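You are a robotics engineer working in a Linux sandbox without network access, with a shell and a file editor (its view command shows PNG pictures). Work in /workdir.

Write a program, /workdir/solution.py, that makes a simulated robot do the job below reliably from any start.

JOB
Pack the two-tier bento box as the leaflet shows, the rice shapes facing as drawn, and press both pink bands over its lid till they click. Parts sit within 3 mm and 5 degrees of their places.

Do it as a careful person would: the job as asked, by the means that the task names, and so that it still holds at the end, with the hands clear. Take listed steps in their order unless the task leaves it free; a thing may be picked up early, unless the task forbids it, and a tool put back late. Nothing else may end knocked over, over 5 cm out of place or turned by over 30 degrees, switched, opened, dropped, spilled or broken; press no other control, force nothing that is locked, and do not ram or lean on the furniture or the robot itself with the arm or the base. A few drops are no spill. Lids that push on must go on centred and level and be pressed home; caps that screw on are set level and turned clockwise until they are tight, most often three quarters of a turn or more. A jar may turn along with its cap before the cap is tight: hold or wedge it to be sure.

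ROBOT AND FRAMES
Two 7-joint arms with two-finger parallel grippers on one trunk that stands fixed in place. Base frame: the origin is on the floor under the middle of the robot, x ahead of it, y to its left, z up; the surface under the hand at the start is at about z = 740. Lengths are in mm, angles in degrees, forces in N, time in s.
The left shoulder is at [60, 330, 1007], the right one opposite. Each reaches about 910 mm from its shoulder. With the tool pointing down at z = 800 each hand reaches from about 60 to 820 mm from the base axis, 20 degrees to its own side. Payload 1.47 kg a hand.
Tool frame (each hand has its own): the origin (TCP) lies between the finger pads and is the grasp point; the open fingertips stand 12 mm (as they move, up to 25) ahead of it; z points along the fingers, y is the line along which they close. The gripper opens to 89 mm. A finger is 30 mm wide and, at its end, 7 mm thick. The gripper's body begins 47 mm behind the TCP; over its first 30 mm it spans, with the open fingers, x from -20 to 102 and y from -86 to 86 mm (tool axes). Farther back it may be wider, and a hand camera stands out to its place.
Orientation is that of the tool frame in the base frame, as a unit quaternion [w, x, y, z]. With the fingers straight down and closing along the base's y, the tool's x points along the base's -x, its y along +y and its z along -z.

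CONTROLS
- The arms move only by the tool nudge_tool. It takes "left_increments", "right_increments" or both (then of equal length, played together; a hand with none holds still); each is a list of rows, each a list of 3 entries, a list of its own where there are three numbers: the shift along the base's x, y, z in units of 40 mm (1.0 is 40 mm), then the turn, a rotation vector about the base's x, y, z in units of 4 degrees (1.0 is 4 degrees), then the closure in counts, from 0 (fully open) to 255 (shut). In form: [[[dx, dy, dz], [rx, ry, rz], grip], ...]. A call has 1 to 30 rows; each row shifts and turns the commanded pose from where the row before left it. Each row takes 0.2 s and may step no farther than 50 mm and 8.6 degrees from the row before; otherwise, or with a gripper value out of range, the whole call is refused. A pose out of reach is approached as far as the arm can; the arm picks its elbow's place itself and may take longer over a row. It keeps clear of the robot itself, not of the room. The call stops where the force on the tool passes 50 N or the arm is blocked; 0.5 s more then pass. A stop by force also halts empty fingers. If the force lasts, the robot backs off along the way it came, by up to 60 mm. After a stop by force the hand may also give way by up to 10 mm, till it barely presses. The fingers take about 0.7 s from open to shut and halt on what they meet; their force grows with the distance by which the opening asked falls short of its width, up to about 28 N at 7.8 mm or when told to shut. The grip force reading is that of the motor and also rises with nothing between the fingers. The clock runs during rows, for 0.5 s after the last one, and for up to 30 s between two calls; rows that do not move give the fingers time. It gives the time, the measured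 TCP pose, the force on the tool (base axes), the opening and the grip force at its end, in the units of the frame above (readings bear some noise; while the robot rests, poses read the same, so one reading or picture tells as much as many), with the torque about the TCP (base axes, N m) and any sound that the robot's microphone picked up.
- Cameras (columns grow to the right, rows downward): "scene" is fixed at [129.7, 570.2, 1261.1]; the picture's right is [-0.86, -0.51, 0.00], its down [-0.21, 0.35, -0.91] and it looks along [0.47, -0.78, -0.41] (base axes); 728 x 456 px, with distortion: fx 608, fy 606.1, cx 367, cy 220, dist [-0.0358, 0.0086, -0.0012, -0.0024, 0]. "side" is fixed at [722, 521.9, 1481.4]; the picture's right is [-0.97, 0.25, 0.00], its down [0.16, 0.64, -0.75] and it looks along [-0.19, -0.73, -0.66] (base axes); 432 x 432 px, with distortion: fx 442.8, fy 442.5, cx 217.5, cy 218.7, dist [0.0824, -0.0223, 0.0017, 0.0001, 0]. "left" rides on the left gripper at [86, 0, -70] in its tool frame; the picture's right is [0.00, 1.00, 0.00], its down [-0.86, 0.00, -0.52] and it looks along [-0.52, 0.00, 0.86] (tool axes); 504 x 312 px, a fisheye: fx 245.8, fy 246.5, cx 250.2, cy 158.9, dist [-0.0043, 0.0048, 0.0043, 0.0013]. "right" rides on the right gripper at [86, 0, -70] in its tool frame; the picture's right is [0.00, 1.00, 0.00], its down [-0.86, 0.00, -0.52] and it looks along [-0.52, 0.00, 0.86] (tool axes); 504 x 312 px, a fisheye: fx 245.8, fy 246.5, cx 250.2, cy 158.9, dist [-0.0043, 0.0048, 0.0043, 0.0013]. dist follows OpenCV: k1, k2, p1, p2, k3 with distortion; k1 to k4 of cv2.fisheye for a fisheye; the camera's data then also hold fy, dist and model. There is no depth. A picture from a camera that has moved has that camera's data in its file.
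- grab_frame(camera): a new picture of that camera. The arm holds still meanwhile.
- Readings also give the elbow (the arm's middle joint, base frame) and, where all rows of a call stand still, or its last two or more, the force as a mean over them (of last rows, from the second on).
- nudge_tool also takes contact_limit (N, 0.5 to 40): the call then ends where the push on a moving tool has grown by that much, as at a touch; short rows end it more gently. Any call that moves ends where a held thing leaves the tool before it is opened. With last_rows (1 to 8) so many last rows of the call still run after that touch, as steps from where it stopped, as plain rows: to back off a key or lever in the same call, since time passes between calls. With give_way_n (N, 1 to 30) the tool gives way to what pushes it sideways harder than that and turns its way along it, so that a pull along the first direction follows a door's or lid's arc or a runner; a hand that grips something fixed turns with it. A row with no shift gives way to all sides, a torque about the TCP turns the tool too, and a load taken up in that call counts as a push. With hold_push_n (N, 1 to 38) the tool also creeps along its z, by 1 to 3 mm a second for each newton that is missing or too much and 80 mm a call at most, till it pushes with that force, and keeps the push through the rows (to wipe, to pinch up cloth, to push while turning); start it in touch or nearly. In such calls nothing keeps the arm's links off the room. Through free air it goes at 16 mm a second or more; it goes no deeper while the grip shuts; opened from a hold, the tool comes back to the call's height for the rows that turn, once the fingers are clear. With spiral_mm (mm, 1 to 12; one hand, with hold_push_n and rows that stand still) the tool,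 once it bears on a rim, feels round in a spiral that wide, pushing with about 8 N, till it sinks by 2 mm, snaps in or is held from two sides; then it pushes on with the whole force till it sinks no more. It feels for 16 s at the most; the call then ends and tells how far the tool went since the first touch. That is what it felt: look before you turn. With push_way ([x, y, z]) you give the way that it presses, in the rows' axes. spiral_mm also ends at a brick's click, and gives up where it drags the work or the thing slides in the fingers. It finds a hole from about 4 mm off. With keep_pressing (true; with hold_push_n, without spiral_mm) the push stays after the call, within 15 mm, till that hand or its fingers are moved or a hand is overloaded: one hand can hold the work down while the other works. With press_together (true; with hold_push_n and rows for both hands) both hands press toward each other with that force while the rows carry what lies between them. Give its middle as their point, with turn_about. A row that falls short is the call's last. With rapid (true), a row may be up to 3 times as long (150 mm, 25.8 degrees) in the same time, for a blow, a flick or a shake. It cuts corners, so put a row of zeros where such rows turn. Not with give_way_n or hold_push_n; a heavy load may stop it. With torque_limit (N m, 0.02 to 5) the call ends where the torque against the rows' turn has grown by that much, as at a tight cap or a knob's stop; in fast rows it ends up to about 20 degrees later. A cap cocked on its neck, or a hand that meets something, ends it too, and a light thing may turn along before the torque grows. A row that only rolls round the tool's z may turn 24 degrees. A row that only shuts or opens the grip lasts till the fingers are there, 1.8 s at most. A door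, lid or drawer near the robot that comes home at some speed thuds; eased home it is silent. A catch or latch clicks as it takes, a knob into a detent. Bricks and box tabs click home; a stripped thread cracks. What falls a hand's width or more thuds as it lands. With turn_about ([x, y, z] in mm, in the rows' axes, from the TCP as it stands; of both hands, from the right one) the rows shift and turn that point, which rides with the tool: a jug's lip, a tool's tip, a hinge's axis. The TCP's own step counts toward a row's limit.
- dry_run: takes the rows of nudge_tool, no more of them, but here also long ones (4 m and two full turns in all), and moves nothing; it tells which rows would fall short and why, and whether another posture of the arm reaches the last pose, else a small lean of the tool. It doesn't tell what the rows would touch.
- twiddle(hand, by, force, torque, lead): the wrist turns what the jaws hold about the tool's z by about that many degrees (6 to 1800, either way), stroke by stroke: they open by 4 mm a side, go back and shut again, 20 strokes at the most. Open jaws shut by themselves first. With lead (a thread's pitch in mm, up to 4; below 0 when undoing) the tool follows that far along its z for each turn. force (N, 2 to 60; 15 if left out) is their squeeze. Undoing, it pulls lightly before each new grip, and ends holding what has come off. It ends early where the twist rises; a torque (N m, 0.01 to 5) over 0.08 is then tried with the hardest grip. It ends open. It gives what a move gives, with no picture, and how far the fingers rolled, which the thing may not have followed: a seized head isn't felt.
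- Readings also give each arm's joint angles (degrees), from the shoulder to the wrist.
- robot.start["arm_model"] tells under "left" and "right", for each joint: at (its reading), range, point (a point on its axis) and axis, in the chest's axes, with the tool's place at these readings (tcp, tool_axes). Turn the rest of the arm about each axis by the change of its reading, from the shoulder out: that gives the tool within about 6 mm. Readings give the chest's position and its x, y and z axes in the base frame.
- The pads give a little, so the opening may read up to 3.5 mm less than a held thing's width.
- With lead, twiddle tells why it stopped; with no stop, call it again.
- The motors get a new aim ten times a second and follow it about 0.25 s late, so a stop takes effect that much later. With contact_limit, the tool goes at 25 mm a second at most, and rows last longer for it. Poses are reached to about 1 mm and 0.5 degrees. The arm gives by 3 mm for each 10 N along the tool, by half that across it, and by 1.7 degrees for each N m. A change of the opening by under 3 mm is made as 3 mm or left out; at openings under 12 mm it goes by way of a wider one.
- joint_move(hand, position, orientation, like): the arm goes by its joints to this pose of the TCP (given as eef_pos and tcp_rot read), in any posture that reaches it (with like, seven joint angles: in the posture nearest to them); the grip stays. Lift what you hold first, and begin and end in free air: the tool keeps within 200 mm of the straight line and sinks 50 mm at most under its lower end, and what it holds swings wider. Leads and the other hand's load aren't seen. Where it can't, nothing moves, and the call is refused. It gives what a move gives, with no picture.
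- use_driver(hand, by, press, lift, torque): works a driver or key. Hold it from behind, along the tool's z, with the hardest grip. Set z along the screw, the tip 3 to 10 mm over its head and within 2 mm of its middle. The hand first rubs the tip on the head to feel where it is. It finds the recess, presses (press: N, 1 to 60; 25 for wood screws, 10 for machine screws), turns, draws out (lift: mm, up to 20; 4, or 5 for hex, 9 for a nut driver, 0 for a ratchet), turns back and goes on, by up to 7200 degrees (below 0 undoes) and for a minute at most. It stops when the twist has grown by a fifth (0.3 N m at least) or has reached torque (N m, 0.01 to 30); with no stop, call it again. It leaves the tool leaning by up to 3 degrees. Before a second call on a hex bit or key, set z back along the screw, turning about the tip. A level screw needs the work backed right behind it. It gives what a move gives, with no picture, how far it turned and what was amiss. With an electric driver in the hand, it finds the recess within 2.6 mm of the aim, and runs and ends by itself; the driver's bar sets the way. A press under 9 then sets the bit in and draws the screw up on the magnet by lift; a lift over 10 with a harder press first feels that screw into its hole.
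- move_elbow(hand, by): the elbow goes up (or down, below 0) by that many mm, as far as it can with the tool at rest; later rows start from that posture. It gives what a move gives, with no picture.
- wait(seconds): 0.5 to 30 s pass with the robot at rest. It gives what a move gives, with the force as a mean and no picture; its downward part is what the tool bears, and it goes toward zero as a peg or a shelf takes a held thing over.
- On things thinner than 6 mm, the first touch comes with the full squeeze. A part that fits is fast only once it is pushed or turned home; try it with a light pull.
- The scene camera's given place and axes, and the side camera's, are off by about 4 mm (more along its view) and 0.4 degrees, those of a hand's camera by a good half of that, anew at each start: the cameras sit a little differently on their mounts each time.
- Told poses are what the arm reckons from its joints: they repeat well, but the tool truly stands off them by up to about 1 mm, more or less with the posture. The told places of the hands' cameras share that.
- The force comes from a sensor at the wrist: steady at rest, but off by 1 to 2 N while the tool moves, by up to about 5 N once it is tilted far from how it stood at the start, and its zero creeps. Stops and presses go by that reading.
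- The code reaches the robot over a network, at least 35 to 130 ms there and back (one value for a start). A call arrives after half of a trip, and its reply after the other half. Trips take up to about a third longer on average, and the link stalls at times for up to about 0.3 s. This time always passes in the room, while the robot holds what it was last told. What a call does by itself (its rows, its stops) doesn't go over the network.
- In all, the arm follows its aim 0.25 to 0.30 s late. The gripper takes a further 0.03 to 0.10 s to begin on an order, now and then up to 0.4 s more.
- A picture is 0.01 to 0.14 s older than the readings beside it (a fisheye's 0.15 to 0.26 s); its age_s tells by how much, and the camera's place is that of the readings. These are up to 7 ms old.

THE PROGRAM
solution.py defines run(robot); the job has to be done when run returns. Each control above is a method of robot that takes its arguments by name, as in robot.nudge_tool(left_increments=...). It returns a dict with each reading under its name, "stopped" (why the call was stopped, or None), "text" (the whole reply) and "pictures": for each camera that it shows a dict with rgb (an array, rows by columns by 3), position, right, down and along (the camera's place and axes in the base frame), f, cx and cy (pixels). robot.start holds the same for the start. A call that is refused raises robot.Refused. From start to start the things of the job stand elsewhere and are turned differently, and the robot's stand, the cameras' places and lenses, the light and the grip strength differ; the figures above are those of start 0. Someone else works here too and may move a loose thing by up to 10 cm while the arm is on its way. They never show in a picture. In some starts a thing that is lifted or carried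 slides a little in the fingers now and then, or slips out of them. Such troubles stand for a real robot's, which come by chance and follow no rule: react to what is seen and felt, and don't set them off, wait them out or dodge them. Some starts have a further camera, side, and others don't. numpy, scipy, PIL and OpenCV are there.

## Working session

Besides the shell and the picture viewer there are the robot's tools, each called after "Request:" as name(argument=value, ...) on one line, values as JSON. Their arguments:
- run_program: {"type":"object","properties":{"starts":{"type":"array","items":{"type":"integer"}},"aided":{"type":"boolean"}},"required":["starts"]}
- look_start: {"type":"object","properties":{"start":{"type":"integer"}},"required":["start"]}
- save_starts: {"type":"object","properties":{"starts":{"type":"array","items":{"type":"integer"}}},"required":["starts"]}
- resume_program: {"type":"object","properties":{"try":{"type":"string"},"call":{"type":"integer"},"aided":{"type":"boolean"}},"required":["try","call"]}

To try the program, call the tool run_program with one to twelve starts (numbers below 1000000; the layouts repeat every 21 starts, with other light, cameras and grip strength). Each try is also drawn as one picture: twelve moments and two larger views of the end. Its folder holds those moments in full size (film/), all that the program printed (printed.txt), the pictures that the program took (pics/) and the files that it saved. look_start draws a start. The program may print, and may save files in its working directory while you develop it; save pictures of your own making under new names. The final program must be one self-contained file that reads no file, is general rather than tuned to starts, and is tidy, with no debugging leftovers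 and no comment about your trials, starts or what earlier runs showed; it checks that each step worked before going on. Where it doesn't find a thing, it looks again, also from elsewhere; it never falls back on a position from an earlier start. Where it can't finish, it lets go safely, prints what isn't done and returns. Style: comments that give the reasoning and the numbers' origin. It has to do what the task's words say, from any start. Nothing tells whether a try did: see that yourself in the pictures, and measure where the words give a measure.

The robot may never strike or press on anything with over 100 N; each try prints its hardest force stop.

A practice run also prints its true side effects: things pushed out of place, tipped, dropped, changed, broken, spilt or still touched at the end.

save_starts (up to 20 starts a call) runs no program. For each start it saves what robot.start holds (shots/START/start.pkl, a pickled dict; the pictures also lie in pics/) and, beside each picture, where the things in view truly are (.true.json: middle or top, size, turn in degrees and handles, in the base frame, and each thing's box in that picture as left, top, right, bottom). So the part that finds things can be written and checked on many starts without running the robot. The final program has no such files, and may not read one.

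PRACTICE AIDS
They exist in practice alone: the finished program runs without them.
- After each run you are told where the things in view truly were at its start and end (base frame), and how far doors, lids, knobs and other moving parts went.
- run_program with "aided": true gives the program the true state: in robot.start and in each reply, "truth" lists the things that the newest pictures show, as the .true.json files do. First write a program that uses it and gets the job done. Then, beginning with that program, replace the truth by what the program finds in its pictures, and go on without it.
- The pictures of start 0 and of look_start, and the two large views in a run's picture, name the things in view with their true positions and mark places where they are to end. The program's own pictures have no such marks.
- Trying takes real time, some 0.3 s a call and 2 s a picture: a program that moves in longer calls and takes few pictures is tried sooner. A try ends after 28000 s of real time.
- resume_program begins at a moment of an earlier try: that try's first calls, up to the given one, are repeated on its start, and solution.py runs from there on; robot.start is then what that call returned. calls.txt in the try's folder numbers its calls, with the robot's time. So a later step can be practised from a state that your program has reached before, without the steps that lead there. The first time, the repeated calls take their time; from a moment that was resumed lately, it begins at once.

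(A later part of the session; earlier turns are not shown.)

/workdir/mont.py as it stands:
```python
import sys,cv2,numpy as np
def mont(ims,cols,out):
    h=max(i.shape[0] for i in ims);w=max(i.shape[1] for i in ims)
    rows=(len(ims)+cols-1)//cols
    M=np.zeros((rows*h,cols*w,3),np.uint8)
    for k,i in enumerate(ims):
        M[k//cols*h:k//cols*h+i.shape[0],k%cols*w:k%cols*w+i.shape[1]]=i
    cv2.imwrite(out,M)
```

```bash
cd /workdir; python3 -c "
from mont import *
import os,json
for j in range(2):
  ims=[]
  for s in range(j*12,min(21,j*12+12)):
    i=cv2.imread(f'shots/{s}/pics/000_left.png'); cv2.putText(i,str(s),(10,30),0,1,(0,0,255),2); ims.append(i)
  mont(ims,3,f'v/l{j}.png')
for s in range(40):
  import pickle
  d=pickle.load(open(f'shots/{s}/start.pkl','rb'))
  print(s,list(d['pictures']),d['left_eef_pos'],d['right_eef_pos'],d['pictures']['left']['f'],d['pictures']['left']['rgb'].shape,d['pictures']['right']['f'],d['pictures']['scene']['position'],d['chest position'])
"
```

```text
0 ['scene', 'right', 'left', 'side'] [462.3, -16.0, 1055.3] [349.9, -471.5, 1013.5] 245.8 (312, 504, 3) 245.8 [ 129.7  570.2 1261.1] [-0.1, 0.0, 1006.9]
1 ['scene', 'right', 'left', 'side'] [458.2, 65.9, 1018.7] [422.4, -382.1, 1061.6] 245.8 (312, 504, 3) 245.8 [ 135.8  648.5 1251.8] [0.2, 0.0, 1007.1]
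2 ['scene', 'right', 'left', 'side'] [462.9, 0.7, 1011.2] [395.4, -522.3, 1094.9] 245.8 (312, 504, 3) 245.8 [-152.4 1092.  1571.6] [0.1, 0.1, 1006.9]
3 ['scene', 'right', 'left', 'side'] [455.1, 84.7, 994.8] [459.5, -347.4, 990.5] 245.8 (312, 504, 3) 245.8 [ 132.7  678.2 1125. ] [-0.1, -0.1, 1007.0]
4 ['scene', 'right', 'left', 'side'] [462.3, 15.8, 1028.3] [409.7, -288.5, 1030.9] 245.8 (312, 504, 3) 245.8 [  49.3  869.  1231.5] [-0.1, 0.0, 1007.1]
5 ['scene', 'right', 'left', 'side'] [459.9, 50.6, 1000.9] [340.6, -313.3, 1016.5] 245.8 (312, 504, 3) 245.8 [ 427.1  694.9 1187.4] [0.1, -0.1, 1006.9]
6 ['scene', 'right', 'left', 'side'] [444.1, 132.7, 986.1] [411.4, -280.1, 1095.4] 245.8 (312, 504, 3) 245.8 [ 214.5 1006.  1224.7] [0.0, 0.1, 1006.9]
7 ['scene', 'right', 'left', 'side'] [388.2, 50.9, 1084.1] [452.0, -374.6, 1045.1] 245.8 (312, 504, 3) 245.8 [ 184.4  957.7 1378.5] [0.3, 0.1, 1006.9]
8 ['scene', 'right', 'left', 'side'] [458.6, 63.0, 1001.3] [391.4, -363.1, 1069.3] 245.8 (312, 504, 3) 245.8 [ 170.1  567.3 1100.6] [0.2, 0.2, 1007.0]
9 ['scene', 'right', 'left', 'side'] [388.9, 45.1, 1089.0] [434.3, -326.7, 1033.2] 245.8 (312, 504, 3) 245.8 [ 364.3  616.7 1133.8] [0.1, 0.1, 1007.0]
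10 ['scene', 'right', 'left', 'side'] [462.6, 12.5, 1009.6] [421.7, -367.8, 1041.1] 245.8 (312, 504, 3) 245.8 [  67.   572.3 1289.5] [0.1, -0.1, 1007.0]
11 ['scene', 'right', 'left', 'side'] [459.9, -51.3, 986.7] [398.1, -375.2, 1067.9] 245.8 (312, 504, 3) 245.8 [ 297.8  615.7 1209.6] [-0.1, 0.1, 1007.1]
12 ['scene', 'right', 'left', 'side'] [456.6, 77.6, 995.4] [467.9, -360.0, 1010.8] 245.8 (312, 504, 3) 245.8 [   9.1  942.  1305.5] [-0.1, -0.1, 1007.0]
13 ['scene', 'right', 'left', 'side'] [462.2, 24.4, 1042.5] [371.0, -276.7, 1069.7] 245.8 (312, 504, 3) 245.8 [ 157.   600.4 1262.3] [0.2, -0.1, 1006.9]
14 ['scene', 'right', 'left', 'side'] [461.6, -34.1, 990.4] [356.7, -431.5, 1094.5] 245.8 (312, 504, 3) 245.8 [  44.1  883.8 1204.8] [-0.1, -0.1, 1006.9]
15 ['scene', 'right', 'left', 'side'] [461.0, 39.2, 1005.7] [404.0, -309.8, 1052.7] 245.8 (312, 504, 3) 245.8 [-150.8 1146.9 1596.9] [-0.0, 0.1, 1007.2]
16 ['scene', 'right', 'left', 'side'] [389.6, 46.0, 1094.5] [443.0, -411.9, 1094.6] 245.8 (312, 504, 3) 245.8 [ 360.6  742.9 1164.8] [-0.1, -0.0, 1006.9]
17 ['scene', 'right', 'left', 'side'] [388.7, 42.0, 1094.2] [427.8, -319.1, 1028.5] 245.8 (312, 504, 3) 245.8 [ 276.2  755.7 1203. ] [0.1, 0.1, 1007.0]
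18 ['scene', 'right', 'left', 'side'] [462.5, -5.6, 1053.2] [412.5, -404.2, 1093.9] 245.8 (312, 504, 3) 245.8 [ 101.6  661.5 1214.3] [-0.1, 0.0, 1007.1]
19 ['scene', 'right', 'left', 'side'] [476.1, 122.4, 1034.5] [407.8, -344.6, 1067.6] 245.8 (312, 504, 3) 245.8 [ 261.9  696.4 1144. ] [0.1, 0.2, 1007.1]
20 ['scene', 'right', 'left', 'side'] [457.3, 71.7, 995.3] [418.0, -316.5, 1056.5] 245.8 (312, 504, 3) 245.8 [ 180.6  909.5 1354.5] [0.1, -0.0, 1006.9]
21 ['scene', 'right', 'left', 'side'] [462.2, -21.0, 1087.6] [397.0, -440.3, 1081.9] 245.8 (312, 504, 3) 245.8 [ 105.8  599.  1138.6] [-0.1, -0.2, 1007.1]
22 ['scene', 'right', 'left', 'side'] [462.0, 23.7, 1025.8] [390.7, -364.2, 1075.5] 245.8 (312, 504, 3) 245.8 [ 183.7 1048.5 1280.2] [-0.1, 0.1, 1006.9]
23 ['scene', 'right', 'left', 'side'] [503.1, -16.9, 1022.1] [418.5, -490.8, 1094.6] 245.8 (312, 504, 3) 245.8 [ 410.1  579.5 1273.9] [0.1, 0.0, 1007.1]
24 ['scene', 'right', 'left', 'side'] [389.8, 36.5, 1095.2] [407.0, -382.2, 1093.8] 245.8 (312, 504, 3) 245.8 [ 355.9  753.2 1158.6] [-0.0, -0.0, 1006.8]
25 ['scene', 'right', 'left', 'side'] [385.1, 72.7, 1076.9] [364.6, -284.2, 1088.4] 245.8 (312, 504, 3) 245.8 [ 279.1  576.1 1221. ] [0.1, -0.1, 1006.9]
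26 ['scene', 'right', 'left', 'side'] [387.8, 55.6, 1070.8] [449.0, -442.1, 1094.5] 245.8 (312, 504, 3) 245.8 [ 210.3  619.1 1192.7] [0.1, -0.0, 1007.0]
27 ['scene', 'right', 'left', 'side'] [442.6, 136.2, 1007.8] [435.2, -295.0, 999.4] 245.8 (312, 504, 3) 245.8 [ 119.1  611.3 1053.1] [0.0, 0.1, 1006.9]
28 ['scene', 'right', 'left', 'side'] [462.6, 22.5, 1078.0] [355.1, -296.6, 1095.2] 245.8 (312, 504, 3) 245.8 [ 243.5  636.2 1235.6] [0.1, -0.1, 1006.9]
29 ['scene', 'right', 'left', 'side'] [461.3, 31.8, 990.2] [371.3, -341.0, 1073.5] 245.8 (312, 504, 3) 245.8 [ 470.4  643.5 1203.3] [0.2, -0.0, 1007.1]
30 ['scene', 'right', 'left', 'side'] [530.7, 31.4, 1058.7] [417.0, -373.3, 1057.1] 245.8 (312, 504, 3) 245.8 [ 496.4  626.2 1204. ] [0.2, -0.1, 1007.0]
31 ['scene', 'right', 'left', 'side'] [463.0, 4.1, 991.8] [377.3, -397.5, 1093.5] 245.8 (312, 504, 3) 245.8 [ 136.7  672.8 1127.9] [0.0, 0.0, 1006.9]
32 ['scene', 'right', 'left', 'side'] [462.1, -27.3, 1072.8] [371.7, -430.6, 1094.8] 245.8 (312, 504, 3) 245.8 [ 154.5  564.6 1186. ] [-0.0, -0.0, 1006.9]
33 ['scene', 'right', 'left', 'side'] [459.5, 56.0, 987.6] [443.5, -297.5, 1004.1] 245.8 (312, 504, 3) 245.8 [ 253.4  700.3 1147.2] [-0.1, 0.2, 1007.0]
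34 ['scene', 'right', 'left', 'side'] [388.7, 45.9, 1067.1] [396.1, -381.8, 1077.4] 245.8 (312, 504, 3) 245.8 [ 366.5  686.8 1275.6] [0.2, -0.0, 1007.2]
35 ['scene', 'right', 'left', 'side'] [460.0, -52.3, 1015.0] [404.5, -467.3, 1073.5] 245.8 (312, 504, 3) 245.8 [ 307.9  588.3 1226. ] [-0.1, 0.0, 1007.0]
36 ['scene', 'right', 'left', 'side'] [461.1, 38.7, 1003.0] [325.0, -329.9, 1004.2] 245.8 (312, 504, 3) 245.8 [ 289.8 1012.5 1181.9] [0.1, -0.1, 1007.1]
37 ['scene', 'right', 'left', 'side'] [461.1, 40.4, 989.7] [366.9, -347.8, 1047.8] 245.8 (312, 504, 3) 245.8 [ 224.8  726.8 1107.6] [-0.1, -0.0, 1007.0]
38 ['scene', 'right', 'left', 'side'] [386.8, 60.5, 1082.5] [432.6, -313.3, 1037.2] 245.8 (312, 504, 3) 245.8 [ 212.5  744.8 1172.2] [-0.0, -0.1, 1006.8]
39 ['scene', 'right', 'left', 'side'] [463.0, 4.1, 1020.4] [385.0, -308.6, 1093.2] 245.8 (312, 504, 3) 245.8 [ 275.7  757.7 1149.7] [-0.2, -0.1, 1007.0]
```

View /workdir/v/l0.png

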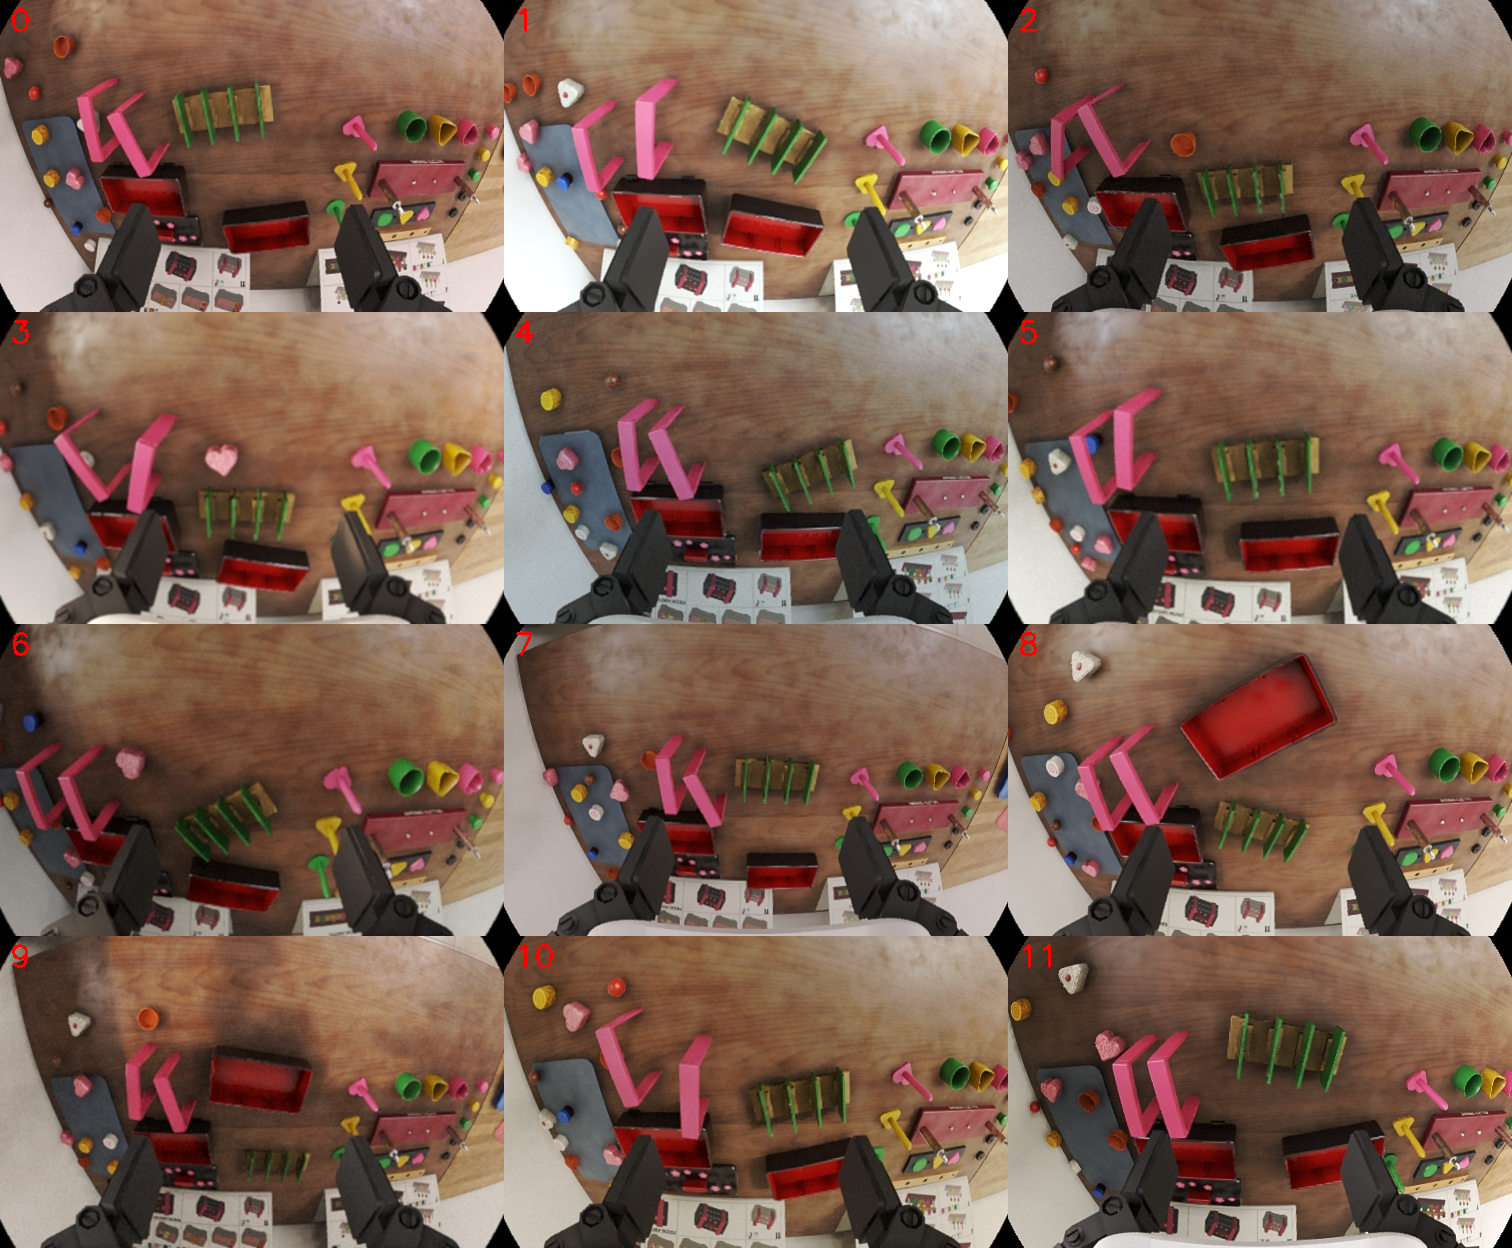

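View /workdir/v/l1.png

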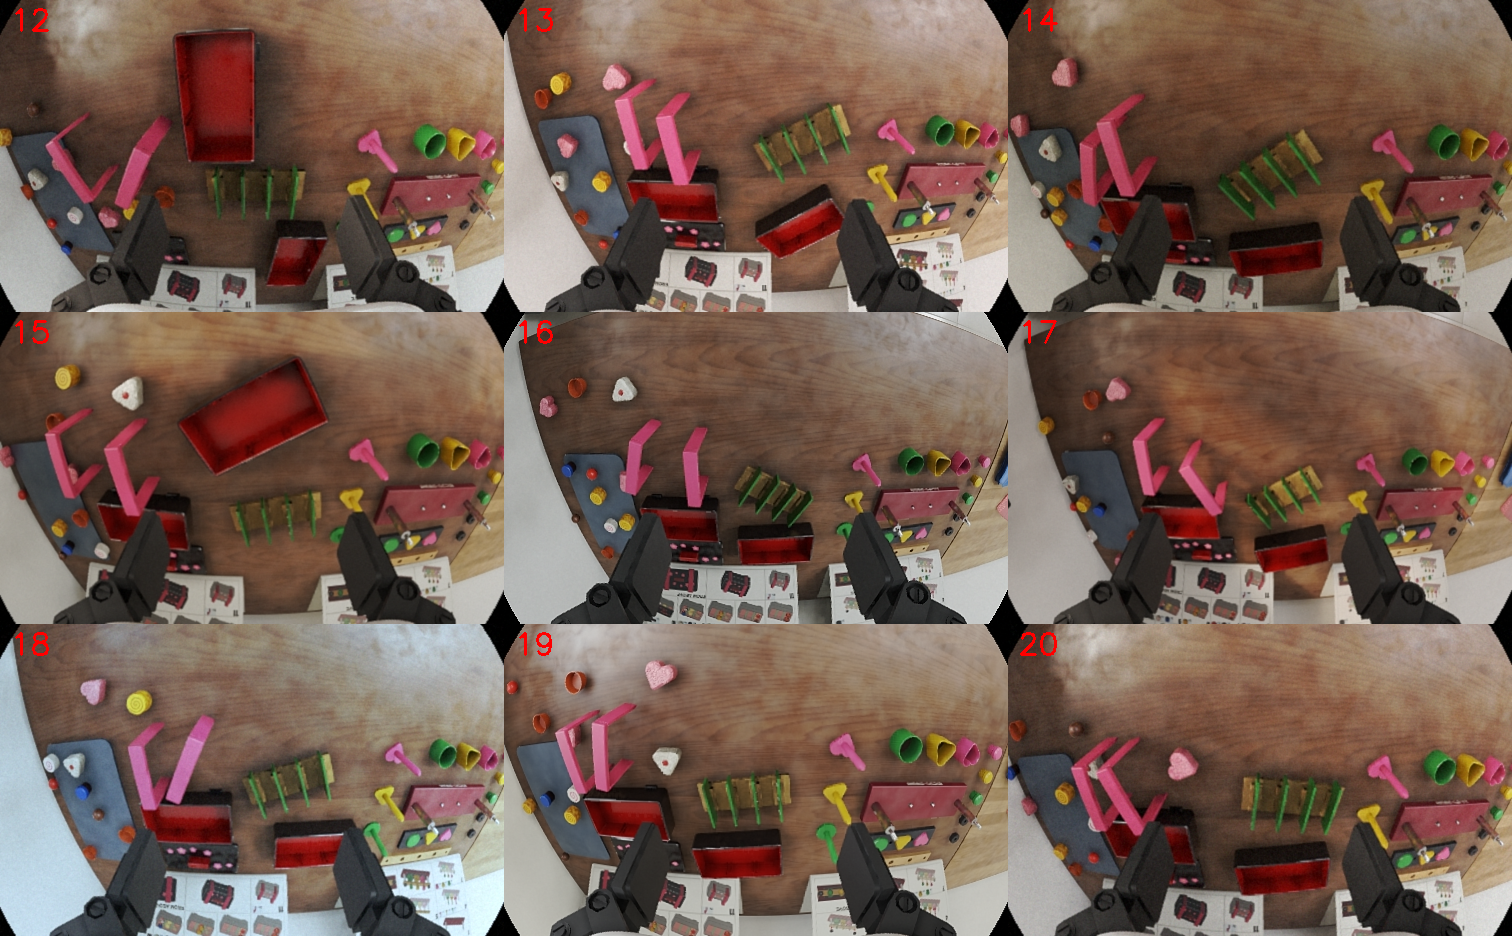

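```bash
cd /workdir; cat > cam.py <<'E'
import numpy as np, cv2, json
def loadpic(p):
    d=json.load(open(p[:-4]+'.json')); d={k:(np.array(v,float) if isinstance(v,list) else v) for k,v in d.items()}
    d['rgb']=cv2.imread(p)[:,:,::-1].copy(); return d
def axes(c):
    R=np.array([c['right'],c['down'],c['along']],float)
    u,s,vt=np.linalg.svd(R); return u@vt
def proj(c,P):
    P=np.asarray(P,float); sh=P.shape[:-1]
    Q=(P.reshape(-1,3)-c['position'])@axes(c).T
    k=c['dist']
    if c['model']=='fisheye':
        r=np.hypot(Q[:,0],Q[:,1]); th=np.arctan2(r,Q[:,2]); t2=th*th
        td=th*(1+t2*(k[0]+t2*(k[1]+t2*(k[2]+t2*k[3])))); s=td/np.maximum(r,1e-9)
        x=Q[:,0]*s;y=Q[:,1]*s
    else:
        a=Q[:,0]/Q[:,2];b=Q[:,1]/Q[:,2];r2=a*a+b*b;g=1+r2*(k[0]+r2*(k[1]+r2*k[4]))
        x=a*g+2*k[2]*a*b+k[3]*(r2+2*a*a);y=b*g+k[2]*(r2+2*b*b)+2*k[3]*a*b
    return np.stack([c['f']*x+c['cx'],c['fy']*y+c['cy']],-1).reshape(sh+(2,))
def ray(c,uv):
    uv=np.asarray(uv,float); sh=uv.shape[:-1]; uv=uv.reshape(-1,2)
    x=(uv[:,0]-c['cx'])/c['f'];y=(uv[:,1]-c['cy'])/c['fy'];k=c['dist']
    if c['model']=='fisheye':
        td=np.hypot(x,y);th=td.copy()
        for _ in range(8):
            t2=th*th; th=td/(1+t2*(k[0]+t2*(k[1]+t2*(k[2]+t2*k[3]))))
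        s=np.sin(th)/np.maximum(td,1e-9); Q=np.stack([x*s,y*s,np.cos(th)],-1)
    else:
        a,b=x.copy(),y.copy()
        for _ in range(8):
            r2=a*a+b*b;g=1+r2*(k[0]+r2*(k[1]+r2*k[4]))
            a,b=(x-2*k[2]*a*b-k[3]*(r2+2*a*a))/g,(y-k[2]*(r2+2*b*b)-2*k[3]*a*b)/g
        Q=np.stack([a,b,np.ones_like(a)],-1);Q/=np.linalg.norm(Q,axis=1,keepdims=True)
    return (Q@axes(c)).reshape(sh+(3,))
def onz(c,uv,z):
    d=ray(c,uv); t=(z-c['position'][2])/d[...,2]; return c['position']+d*t[...,None]
def tri(obs):
    A=np.zeros((3,3));b=np.zeros(3)
    for c,uv in obs:
        d=ray(c,uv);M=np.eye(3)-np.outer(d,d);A+=M;b+=M@c['position']
    return np.linalg.solve(A,b)
def plane(c,o,u,v,nu,nv):
    g=np.mgrid[0:nv,0:nu].astype(float)
    P=np.asarray(o)+g[1][...,None]*np.asarray(u)+g[0][...,None]*np.asarray(v)
    m=proj(c,P).astype(np.float32)
    return cv2.remap(c['rgb'],m[...,0],m[...,1],cv2.INTER_CUBIC)
E
python3 - <<'E'
from cam import *
s=loadpic('shots/0/pics/000_scene.png')
f=lambda x,y:(60+x/3,60+y/3)
print(onz(s,f(325,680),742),onz(s,f(768,440),742))
for x in (900,930,960,990,1020):
    for uv in (f(68,200),f(585,68)):
        d=ray(s,uv);print(x,s['position']+d*(x-s['position'][0])/d[0])
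print(onz(s,(633,250),740),onz(s,f(730,355),740),onz(s,(547,455),740))
E
```

```text
[868.7274298  -17.10103161 742.        ] [ 856.33193659 -428.28521924  742.        ]
900 [ 900.           61.32890918 1032.64333989]
900 [ 900.         -308.66648123 1030.08788111]
930 [ 930.           41.51048425 1023.7458976 ]
930 [ 930.         -342.89469678 1021.09091426]
960 [ 960.           21.69205931 1014.8484553 ]
960 [ 960.         -377.12291232 1012.0939474 ]
990 [ 990.            1.87363438 1005.951013  ]
990 [ 990.         -411.35112787 1003.09698055]
1020 [1020.          -17.94479055  997.0535707 ]
1020 [1020.         -445.57934342  994.1000137 ]
[ 218.96553556 -566.79554318  740.        ] [ 990.59350575 -564.19420551  740.        ] [216.83021661  26.99210042 740.        ]
```

```bash
cd /workdir; cat > xlib.py <<'E'
import numpy as np, time, pickle
from scipy.spatial.transform import Rotation as Rot
DOWN=np.array([[-1.,0,0],[0,1,0],[0,0,-1]])
def q2R(q): return Rot.from_quat([q[1],q[2],q[3],q[0]]).as_matrix()
def R2q(R):
    q=Rot.from_matrix(R).as_quat(); return [float(q[3]),float(q[0]),float(q[1]),float(q[2])]
def Rz(a): return Rot.from_euler('z',a,degrees=True).as_matrix()
def Ry(a): return Rot.from_euler('y',a,degrees=True).as_matrix()
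def Rx(a): return Rot.from_euler('x',a,degrees=True).as_matrix()
class Arm:
    def __init__(s,S,h): s.S=S;s.h=h;s.grip=0
    @property
    def p(s): return np.array(s.S['r'][s.h+'_eef_pos'],float)
    @property
    def R(s): return q2R(s.S['r'][s.h+'_tcp_rot'])
    @property
    def F(s): return np.array(s.S['r'][s.h+'_wrist_force'],float)
    @property
    def w(s): return s.S['r'][s.h+'_grip_width']
    def rows(s,p,R,step=40,rstep=8,grip=None):
        d=np.asarray(p,float)-s.p; rv=Rot.from_matrix(R@s.R.T).as_rotvec(degrees=True)
        n=int(max(1,np.ceil(np.linalg.norm(d)/step),np.ceil(np.linalg.norm(rv)/rstep)))
        return [[list(map(float,d/n/40)),list(map(float,rv/n/4)),int(s.grip)] for _ in range(n)]
    def play(s,rows,**kw):
        for i in range(0,len(rows),30):
            t=time.time()
            r=s.S['robot'].nudge_tool(**{s.h+'_increments':rows[i:i+30]},**kw); s.S['r']=r
            print(f"{s.h} t={r['time_s']} p={s.p} rv={np.round(Rot.from_matrix(s.R@DOWN.T).as_rotvec(degrees=True),1)} F={s.F} w={s.w} gf={r[s.h+'_grasp_force']} stop={r['stopped']} pics={list(r.get('pictures',{}))} real={time.time()-t:.1f}")
            if r['stopped']: print(r['text'][:600]);break
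        return r
    def go(s,p,R=None,step=40,grip=None,rstep=8,**kw):
        if grip is not None: s.grip=grip
        return s.play(s.rows(p,s.R if R is None else R,step,rstep),**kw)
    def setgrip(s,g,n=1):
        s.grip=g; return s.play([[[0,0,0],[0,0,0],int(g)]]*n)
    def look(s,cam=None):
        t=time.time()
        r=s.S['robot'].grab_frame(camera=cam or s.h); print('look',cam or s.h,f'real={time.time()-t:.1f}'); s.S['last']=r
        return r['pictures'][cam or s.h]
def setup(robot):
    S={'robot':robot,'r':robot.start}
    return S,Arm(S,'left'),Arm(S,'right')
E
cat > mk.sh <<'E'
cat xlib.py $1 > solution.py
E
cat > e1.py <<'E'
def run(robot):
    S,L,Rr=setup(robot)
    r=L.go([400,250,1050],DOWN); print(r['text']); print(r.keys())
    Rt=Ry(-31)@DOWN
    n=np.array([-.88,0,.47]);up=np.array([.47,0,.88])
    Rr.go([600,-330,1050],Rt)
    def view(y,h,d):
        c=np.array([862,y,742])+up*h+n*d
        p=c-86*Rt[:,0]+70*Rt[:,2]
        Rr.go(p,Rt); Rr.look()
    view(-220,170,300)
    print(S['last']['text'],S['last'].keys())
    for y in (-370,-295,-220,-145,-70): view(y,235,145)
    for y in (-70,-145,-220,-295,-370): view(y,160,145)
    for y in (-350,-220,-70): view(y,85,155)
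    Rr.go([600,-330,1050],Rt)
E
sh mk.sh e1.py
```

```text
(no output)
```

Request:
run_program(starts=[0], aided=true)

```text
start 0: the program ran to its end; ended at 28 s after 31 calls; force stops 0; side effects: none; picture: runs/003_start0/film.png
truly, at the start (base frame, mm): bento box middle [670.0, -225.0, 763.0], turned -90.0 degrees; upper bento tier middle [762.0, 23.0, 766.0], turned 99.0 degrees; bento lid middle [794.0, -211.0, 760.0], turned -90.0 degrees; green divider middle [504.0, 0.0, 764.0], turned -82.0 degrees; green divider middle [509.0, -39.0, 764.0], turned -82.0 degrees; green divider middle [515.0, -79.0, 764.0], turned -82.0 degrees; green divider middle [520.0, -119.0, 764.0], turned -82.0 degrees; heart onigiri middle [647.0, -405.0, 762.0], turned 13.0 degrees; heart onigiri middle [379.0, -505.0, 753.0], turned -75.0 degrees; triangle onigiri middle [527.0, -314.0, 753.0], turned -70.0 degrees; orange food cup middle [371.0, -341.0, 750.0], turned 97.0 degrees; omelette roll middle [649.0, -483.0, 762.0], turned -76.0 degrees; orange food cup middle [752.0, -361.0, 759.0], turned -114.0 degrees; omelette roll middle [536.0, -462.0, 762.0], turned -120.0 degrees; cherry tomato middle [447.0, -453.0, 752.0], turned -81.0 degrees; meatball middle [743.0, -566.0, 752.0], turned -60.0 degrees
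truly, at the end (base frame, mm): bento box middle [670.0, -225.0, 763.0], turned -90.0 degrees; upper bento tier middle [762.0, 23.0, 766.0], turned 99.0 degrees; bento lid middle [794.0, -211.0, 760.0], turned -90.0 degrees; green divider middle [504.0, 0.0, 764.0], turned -82.0 degrees; green divider middle [509.0, -39.0, 764.0], turned -82.0 degrees; green divider middle [515.0, -79.0, 764.0], turned -82.0 degrees; green divider middle [520.0, -119.0, 764.0], turned -82.0 degrees; heart onigiri middle [647.0, -405.0, 762.0], turned 13.0 degrees; heart onigiri middle [379.0, -505.0, 753.0], turned -75.0 degrees; triangle onigiri middle [527.0, -314.0, 753.0], turned -70.0 degrees; orange food cup middle [371.0, -341.0, 750.0], turned 97.0 degrees; omelette roll middle [649.0, -483.0, 762.0], turned -76.0 degrees; orange food cup middle [752.0, -361.0, 759.0], turned -114.0 degrees; omelette roll middle [536.0, -462.0, 762.0], turned -120.0 degrees; cherry tomato middle [447.0, -453.0, 752.0], turned -81.0 degrees; meatball middle [743.0, -566.0, 752.0], turned -60.0 degrees
right_wrist_force', 'right_wrist_torque', 'right_grip_width', 'right_grasp_force', 'right_joint angles', 'right_elbow', "left joints allow a turn about the tool's z of", 'chest position', 'chest axes', 'truth', 'pictures'])
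right t=4.8 p=[ 599.4 -329.5 1050.4] rv=[  0.2 -30.9   0.1] F=[ 0.5 -0.2 -0.4] w=88.8 gf=0.1 stop=None pics=[] real=1.2
right t=6.8 p=[ 787.7 -221.  1016.4] rv=[ -0.3 -31.2   0.1] F=[-0.1  0.  -0.5] w=88.8 gf=0.0 stop=None pics=[] real=0.9
look right real=0.7
taken dict_keys(['stopped', 'text', 'taken', 'truth', 'pictures'])
right t=8.5 p=[ 877.  -302.2 1008.7] rv=[  0.  -31.3  -0.2] F=[ 0.2 -0.3 -0.1] w=88.8 gf=0.1 stop=None pics=[] real=0.8
look right real=0.4
right t=9.5 p=[ 876.9 -301.9 1008.4] rv=[  0.  -31.3  -0.2] F=[ 0.2 -0.3  0. ] w=88.8 gf=0.1 stop=None pics=[] real=0.4
look right real=0.4
right t=10.6 p=[ 877.4 -301.4 1007.2] rv=[  0.  -31.3  -0.2] F=[ 0.2 -0.1 -0.2] w=88.8 gf=0.0 stop=None pics=[] real=0.4
look right real=0.4
right t=11.6 p=[ 877.8 -297.7 1007.5] rv=[  0.1 -31.4  -0.2] F=[ 0.1 -0.5 -0.4] w=88.8 gf=0.2 stop=None pics=[] real=0.4
look right real=0.4
right t=12.6 p=[ 878.1 -295.  1007.3] rv=[  0.  -31.6  -0.1] F=[ 0.2 -0.5 -0.4] w=88.8 gf=0.1 stop=None pics=[] real=0.5
look right real=0.5
right t=13.6 p=[ 879.1 -285.3 1002.8] rv=[  0.  -31.6  -0.2] F=[ 0.2 -0.1  0. ] w=88.8 gf=0.1 stop=None pics=[] real=0.5
look right real=0.4
right t=14.9 p=[ 880.5 -275.9  997.9] rv=[ -0.2 -31.9   0. ] F=[ 0.5 -0.5 -0.1] w=88.8 gf=0.1 stop=None pics=[] real=0.6
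look right real=0.4
right t=15.9 p=[ 882.1 -268.3  990.7] rv=[ -0.2 -32.    0. ] F=[ 0.4 -0.6 -0.4] w=88.8 gf=0.1 stop=None pics=[] real=0.5
look right real=0.4
right t=16.9 p=[ 883.5 -270.8  985.9] rv=[ -0.1 -32.    0.1] F=[0.2 0.  0. ] w=88.8 gf=0.1 stop=None pics=[] real=0.5
look right real=0.4
right t=18.1 p=[ 885.9 -279.9  980.9] rv=[ -0.1 -32.2   0.1] F=[ 0.5 -0.4 -0.1] w=88.8 gf=0.1 stop=None pics=[] real=0.5
look right real=0.5
right t=20.6 p=[ 876.3 -349.7  874.8] rv=[  0.1 -31.1   0. ] F=[ 0.3  0.1 -0.2] w=88.8 gf=0.1 stop=None pics=[] real=1.0
look right real=0.4
right t=22.4 p=[ 875.  -220.1  873.3] rv=[  0.1 -31.1  -0.1] F=[-0.1  0.2 -0.4] w=88.8 gf=0.1 stop=None pics=[] real=0.8
look right real=0.5
right t=24.2 p=[ 874.2 -171.3  873.9] rv=[  0.2 -30.9   0.1] F=[ 0.2 -0.1 -0.5] w=88.8 gf=0.0 stop=None pics=[] real=0.8
look right real=0.6
right t=27.8 p=[ 599.9 -329.5 1049.4] rv=[  0.  -31.1  -0.2] F=[ 0.4 -0.1 -0.5] w=88.8 gf=0.0 stop=None pics=[] real=1.5
```

```bash
cd /workdir; ls runs/003_start0 runs/003_start0/pics; head -40 runs/003_start0/printed.txt | cut -c1-600; head -12 runs/003_start0/calls.txt | cut -c1-300
python3 - <<'E'
from mont import *
import glob
fs=sorted(glob.glob('runs/003_start0/pics/*right.png'))
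print(fs)
ims=[cv2.imread(f)[::-1,::-1] for f in fs]
mont([ims[1],ims[2],ims[-5],ims[-3],ims[-2],ims[-1]],2,'v/a.png')
E
```

```text
runs/003_start0:
calls.txt
film
film.png
pics
printed.txt
solution.py

runs/003_start0/pics:
000_left.json
000_left.png
000_right.json
000_right.png
000_scene.json
000_scene.png
000_side.json
000_side.png
005_right.json
005_right.png
007_right.json
007_right.png
009_right.json
009_right.png
011_right.json
011_right.png
013_right.json
013_right.png
016_right.json
016_right.png
018_right.json
018_right.png
020_right.json
020_right.png
022_right.json
022_right.png
024_right.json
024_right.png
027_right.json
027_right.png
029_right.json
029_right.png
031_right.json
031_right.png
034_right.json
034_right.png
left t=2.2 p=[ 399.7  250.  1049.8] rv=[-0.1  0.   0.1] F=[ 0.  -0.3 -0.1] w=88.8 gf=0.1 stop=None pics=[] real=1.1
time_s: 2.2
left_eef_pos: [399.7, 250.0, 1049.8]
left_tcp_rot: [0.0, -0.001, 1.0, -0.001]
left_wrist_force: [0.0, -0.3, -0.1]
left_wrist_torque: [0.04, -0.02, 0.01]
left_grip_width: 88.8
left_grasp_force: 0.1
left_joint angles: [19.6, -25.5, -5.2, 127.8, -2.2, 77.6, -164.6]
left_elbow: [-13.1, 360.9, 1294.0]
right_eef_pos: [350.0, -471.5, 1013.5]
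right_tcp_rot: [-0.003, -0.004, 1.0, -0.002]
right_wrist_force: [-0.3, 0.0, -0.2]
right_wrist_torque: [0.01, -0.04, 0.01]
right_grip_width: 88.8
right_grasp_force: 0.0
right_joint angles: [-64.0, -36.1, 30.1, 136.7, 17.4, 76.3, 136.4]
right_elbow: [24.0, -196.0, 1270.9]
left joints allow a turn about the tool's z of: [10.0, -360.0]
chest position: [-0.1, 0.0, 1006.9]
chest axes: [[1.0, 0.0001, 0.0], [-0.0001, 1.0, 0.0], [0.0, 0.0, 1.0]]
dict_keys(['stopped', 'text', 'time_s', 'left_eef_pos', 'left_tcp_rot', 'left_wrist_force', 'left_wrist_torque', 'left_grip_width', 'left_grasp_force', 'left_joint angles', 'left_elbow', 'right_eef_pos', 'right_tcp_rot', 'right_wrist_force', 'right_wrist_torque', 'right_grip_width', 'right_grasp_force', 'right_joint angles', 'right_elbow', "left joints allow a turn about the tool's z of", 'chest position', 'chest axes', 'truth', 'pictures'])
right t=4.8 p=[ 599.4 -329.5 1050.4] rv=[  0.2 -30.9   0.1] F=[ 0.5 -0.2 -0.4] w=88.8 gf=0.1 stop=None pics=[] real=1.2
right t=6.8 p=[ 787.7 -221.  1016.4] rv=[ -0.3 -31.2   0.1] F=[-0.1  0.  -0.5] w=88.8 gf=0.0 stop=None pics=[] real=0.9
look right real=0.7
taken dict_keys(['stopped', 'text', 'taken', 'truth', 'pictures'])
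right t=8.5 p=[ 877.  -302.2 1008.7] rv=[  0.  -31.3  -0.2] F=[ 0.2 -0.3 -0.1] w=88.8 gf=0.1 stop=None pics=[] real=0.8
look right real=0.4
right t=9.5 p=[ 876.9 -301.9 1008.4] rv=[  0.  -31.3  -0.2] F=[ 0.2 -0.3  0. ] w=88.8 gf=0.1 stop=None pics=[] real=0.4
look right real=0.4
right t=10.6 p=[ 877.4 -301.4 1007.2] rv=[  0.  -31.3  -0.2] F=[ 0.2 -0.1 -0.2] w=88.8 gf=0.0 stop=None pics=[] real=0.4
look right real=0.4
right t=11.6 p=[ 877.8 -297.7 1007.5] rv=[  0.1 -31.4  -0.2] F=[ 0.1 -0.5 -0.4] w=88.8 gf=0.2 stop=None pics=[] real=0.4
look right real=0.4
right t=12.6 p=[ 878.1 -295.  1007.3] rv=[  0.  -31.6  -0.1] F=[ 0.2 -0.5 -0.4] w=88.8 gf=0.1 stop=None pics=[] real=0.5
look right real=0.5
right t=13.6 p=[ 879.1 -285.3 1002.8] rv=[  0.  -31.6  -0.2] F=[ 0.2 -0.1  0. ] w=88.8 gf=0.1 stop=None pics=[] real=0.5
look right real=0.4
right t=14.9 p=[ 880.5 -275.9  997.9] rv=[ -0.2 -31.9   0. ] F=[ 0.5 -0.5 -0.1] w=88.8 gf=0.1 stop=None pics=[] real=0.6
look right real=0.4
1 2.2 s nudge_tool
2 4.8 s nudge_tool
3 6.8 s nudge_tool
4 6.9 s grab_frame
5 8.5 s nudge_tool
6 8.7 s grab_frame
7 9.5 s nudge_tool
8 9.7 s grab_frame
9 10.6 s nudge_tool
10 10.7 s grab_frame
11 11.6 s nudge_tool
12 11.7 s grab_frame
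['runs/003_start0/pics/000_right.png', 'runs/003_start0/pics/005_right.png', 'runs/003_start0/pics/007_right.png', 'runs/003_start0/pics/009_right.png', 'runs/003_start0/pics/011_right.png', 'runs/003_start0/pics/013_right.png', 'runs/003_start0/pics/016_right.png', 'runs/003_start0/pics/018_right.png', 'runs/003_start0/pics/020_right.png', 'runs/003_start0/pics/022_right.png', 'runs/003_start0/pics/024_right.png', 'runs/003_start0/pics/027_right.png', 'runs/003_start0/pics/029_right.png', 'runs/003_start0/pics/031_right.png', 'runs/003_start0/pics/034_right.png']
```

View /workdir/v/a.png

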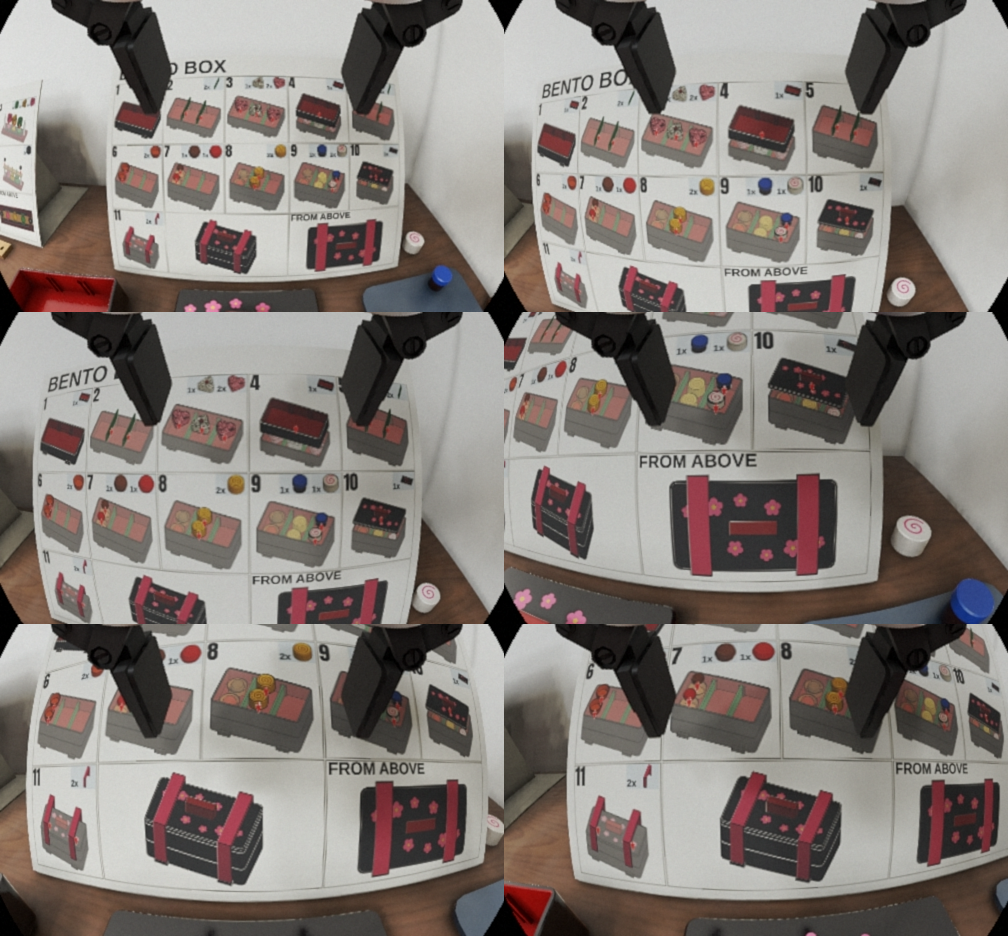

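```bash
cd /workdir; sed -i 's/ pics={list(r.get(.pictures.,{}))} real/ q={r[s.h+"_joint angles"]} real/' xlib.py; sed -i 's/q={r\[s.h+"_joint angles"\]}/q={r[s.h+'"'"'_joint angles'"'"']}/' xlib.py; grep -n 'print(f"{s.h} t' xlib.py
cat > e2.py <<'E'
def run(robot):
    S,L,Rr=setup(robot)
    r=L.go([400,250,1050],DOWN)
    n=np.array([-.88,0,.47]);up=np.array([.47,0,.88])
    def view(y,h,d,tilt=60,az=0):
        Rt=Rz(az)@Ry(-tilt)@DOWN
        t=np.array([862,y,742])+up*h
        # put the target a little above the image centre (away from the fingers)
        a=np.radians(31+12); dirc=-np.sin(a)*Rt[:,0]+np.cos(a)*Rt[:,2]
        a=np.radians(31-8); dirc=-np.sin(a)*Rt[:,0]+np.cos(a)*Rt[:,2]
        c=t-dirc*d
        p=c-86*Rt[:,0]+70*Rt[:,2]
        print('want',p,'clear',(p+12*Rt[:,2]-[862,y,742])@n)
        Rr.go(p,Rt); Rr.look()
    Rr.go([600,-330,1050],Ry(-55)@DOWN)
    for y in (-380,-300,-220): view(y,235,165,55,(y+330)/14)
    for y in (-140,-65): view(y,235,200,55,(y+330)/14)
    for y in (-65,-140): view(y,150,180,50,(y+330)/14)
    for y in (-220,-300,-380): view(y,150,150,50,(y+330)/14)
    Rr.go([600,-330,1050],DOWN)
    print(robot.dry_run(right_increments=[[[5,5,-6],[0,0,0],0]]))
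    print(robot.dry_run(right_increments=[[[1.7,5,-6],[0,0,0],0],[[0,0,0],[0,0,10],0],[[0,0,0],[0,0,-20],0],[[0,0,0],[0,0,-10],0]]))
E
sh mk.sh e2.py
```

```text
28:            print(f"{s.h} t={r['time_s']} p={s.p} rv={np.round(Rot.from_matrix(s.R@DOWN.T).as_rotvec(degrees=True),1)} F={s.F} w={s.w} gf={r[s.h+'_grasp_force']} stop={r['stopped']} q={r[s.h+'_joint angles']} real={time.time()-t:.1f}")
```

Request:
run_program(starts=[0])

```text
start 0: the program ran to its end; ended at 22 s after 25 calls; force stops 0; side effects: none; picture: runs/004_start0/film.png
truly, at the start (base frame, mm): bento box middle [670.0, -225.0, 763.0], turned -90.0 degrees; upper bento tier middle [762.0, 23.0, 766.0], turned 99.0 degrees; bento lid middle [794.0, -211.0, 760.0], turned -90.0 degrees; green divider middle [504.0, 0.0, 764.0], turned -82.0 degrees; green divider middle [509.0, -39.0, 764.0], turned -82.0 degrees; green divider middle [515.0, -79.0, 764.0], turned -82.0 degrees; green divider middle [520.0, -119.0, 764.0], turned -82.0 degrees; heart onigiri middle [647.0, -405.0, 762.0], turned 13.0 degrees; heart onigiri middle [379.0, -505.0, 753.0], turned -75.0 degrees; triangle onigiri middle [527.0, -314.0, 753.0], turned -70.0 degrees; orange food cup middle [371.0, -341.0, 750.0], turned 97.0 degrees; omelette roll middle [649.0, -483.0, 762.0], turned -76.0 degrees; orange food cup middle [752.0, -361.0, 759.0], turned -114.0 degrees; omelette roll middle [536.0, -462.0, 762.0], turned -120.0 degrees; cherry tomato middle [447.0, -453.0, 752.0], turned -81.0 degrees; meatball middle [743.0, -566.0, 752.0], turned -60.0 degrees
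truly, at the end (base frame, mm): bento box middle [670.0, -225.0, 763.0], turned -90.0 degrees; upper bento tier middle [762.0, 23.0, 766.0], turned 99.0 degrees; bento lid middle [794.0, -211.0, 760.0], turned -90.0 degrees; green divider middle [504.0, 0.0, 764.0], turned -82.0 degrees; green divider middle [509.0, -39.0, 764.0], turned -82.0 degrees; green divider middle [515.0, -79.0, 764.0], turned -82.0 degrees; green divider middle [520.0, -119.0, 764.0], turned -82.0 degrees; heart onigiri middle [647.0, -405.0, 762.0], turned 13.0 degrees; heart onigiri middle [379.0, -505.0, 753.0], turned -75.0 degrees; triangle onigiri middle [527.0, -314.0, 753.0], turned -70.0 degrees; orange food cup middle [371.0, -341.0, 750.0], turned 97.0 degrees; omelette roll middle [649.0, -483.0, 762.0], turned -76.0 degrees; orange food cup middle [752.0, -361.0, 759.0], turned -114.0 degrees; omelette roll middle [536.0, -462.0, 762.0], turned -120.0 degrees; cherry tomato middle [447.0, -453.0, 752.0], turned -81.0 degrees; meatball middle [743.0, -566.0, 752.0], turned -60.0 degrees
F=[ 0.3 -0.1 -0.2] w=88.8 gf=0.0 stop=None q=[-138.3, -68.7, 114.6, 49.8, 88.0, 37.2, 142.7] real=0.5
look right real=0.6
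want [872.68734162 -85.51177869 947.51159628] clear 75.90828447494691
right t=14.6 p=[873.1 -85.2 947.3] rv=[  8.3 -49.2  17.9] F=[ 0.3  0.2 -0.4] w=88.8 gf=0.0 stop=None q=[-135.7, -70.7, 118.3, 54.7, 86.4, 35.9, 141.6] real=0.6
look right real=0.4
want [ 871.03354492 -154.83785924  947.51159628] clear 77.1520512243565
right t=15.8 p=[ 871.1 -153.8  947.9] rv=[  6.3 -49.9  12.6] F=[ 0.9 -0.3  0. ] w=88.8 gf=0.0 stop=None q=[-135.0, -67.3, 118.0, 63.9, 89.5, 34.0, 136.9] real=0.5
look right real=0.4
want [ 898.28142069 -224.72213469  938.74044514] clear 48.90155117395569
right t=17.0 p=[ 898.3 -225.6  938.8] rv=[  3.2 -50.1   7.6] F=[ 1.   0.2 -0.2] w=88.8 gf=0.1 stop=None q=[-143.1, -71.6, 116.5, 57.4, 88.8, 34.6, 141.3] real=0.5
look right real=0.4
want [ 897.98128772 -301.29159909  938.74044514] clear 49.09538148357837
right t=18.2 p=[ 897.8 -302.3  938.3] rv=[  1.1 -49.9   1.9] F=[ 0.4 -0.3 -0.1] w=88.8 gf=0.1 stop=None q=[-146.4, -71.0, 115.7, 60.3, 90.0, 34.6, 140.8] real=0.5
look right real=0.5
want [ 898.02421721 -377.84822699  938.74044514] clear 49.06765698096147
right t=19.5 p=[ 898.3 -377.   938.4] rv=[ -1.7 -49.8  -3.4] F=[ 0.2 -0.5 -1.6] w=88.8 gf=0.1 stop=None q=[-151.4, -71.9, 114.3, 59.6, 90.0, 35.0, 142.4] real=0.5
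look right real=0.4
right t=22.1 p=[ 600.3 -330.7 1050.5] rv=[-0.1 -0.2 -0.2] F=[-0.2 -0.1  0.4] w=88.8 gf=0.1 stop=None q=[-120.7, -43.7, 89.4, 85.5, 43.9, 93.5, 152.2] real=1.1
{'stopped': None, 'text': 'right hand would fall short: row 1 (row 1: joint 7 at its end (1 is at the shoulder); short by 90.0 mm and 0.0 degrees; no clear posture reaches the last pose from here; it does with the tool turned by [21.0, -21.0, 0.0] degrees about the base axes)', 'right hand would fall short': 'row 1 (row 1: joint 7 at its end (1 is at the shoulder); short by 90.0 mm and 0.0 degrees; no clear posture reaches the last pose from here; it does with the tool turned by [21.0, -21.0, 0.0] degrees about the base axes)', 'pictures': {}}
{'stopped': None, 'text': 'right hand would fall short: row 3, 4 (row 3: joint 7 at its end (1 is at the shoulder); short by 0.0 mm and 30.0 degrees; another posture of the arm reaches the last pose)', 'right hand would fall short': 'row 3, 4 (row 3: joint 7 at its end (1 is at the shoulder); short by 0.0 mm and 30.0 degrees; another posture of the arm reaches the last pose)', 'pictures': {}}
```

Request:
look_start(start=12)

```text
time_s: 0.0
left_eef_pos: [456.6, 77.6, 995.4]
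left_tcp_rot: [0.0, -0.001, 1.0, 0.0]
left_wrist_force: [0.0, 0.0, 0.0]
left_wrist_torque: [0.0, 0.0, 0.0]
left_grip_width: 88.7
left_grasp_force: 0.1
left_joint angles: [28.5, -0.9, 4.0, 113.3, 0.1, 67.6, -147.5]
left_elbow: [100.0, 304.0, 1301.1]
right_eef_pos: [467.9, -360.0, 1010.8]
right_tcp_rot: [0.0, -0.001, 1.0, -0.001]
right_wrist_force: [0.0, 0.0, 0.0]
right_wrist_torque: [0.0, 0.0, 0.0]
right_grip_width: 88.7
right_grasp_force: 0.1
right_joint angles: [71.1, -33.5, -61.4, 121.8, -29.8, 77.6, -158.8]
right_elbow: [57.9, -478.2, 1265.1]
chest position: [-0.1, -0.1, 1007.0]
chest axes: [[1.0, 0.0004, 0.0], [-0.0004, 1.0, 0.0], [0.0, 0.0, 1.0]]
pictures: runs/005_start12/pics/000_scene.png, runs/005_start12/pics/000_right.png, runs/005_start12/pics/000_left.png, runs/005_start12/pics/000_side.png
```

```bash
cd /workdir; python3 - <<'E'
from mont import *
from cam import *
import glob
fs=sorted(glob.glob('runs/004_start0/pics/*right.png'))[1:]
print(fs)
up=np.array([.47,0,.883]);s=0.17
ims=[]
for f,(y,h) in zip(fs,[(-380,235),(-300,235),(-220,235),(-140,235),(-65,235),(-65,150),(-140,150),(-220,150),(-300,150),(-380,150)]):
    c=loadpic(f)
    o=np.array([862,y+50,742])+up*(h+48)
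    ims.append(plane(c,o,[0,-s*1.2,0],-up*s*1.2,490,490)[:,:,::-1])
mont([ims[i] for i in (4,3,2,1,0,5,6,7,8,9)],4,'v/a.png')
E
```

```text
['runs/004_start0/pics/005_right.png', 'runs/004_start0/pics/007_right.png', 'runs/004_start0/pics/009_right.png', 'runs/004_start0/pics/011_right.png', 'runs/004_start0/pics/014_right.png', 'runs/004_start0/pics/016_right.png', 'runs/004_start0/pics/018_right.png', 'runs/004_start0/pics/020_right.png', 'runs/004_start0/pics/023_right.png', 'runs/004_start0/pics/025_right.png']
```

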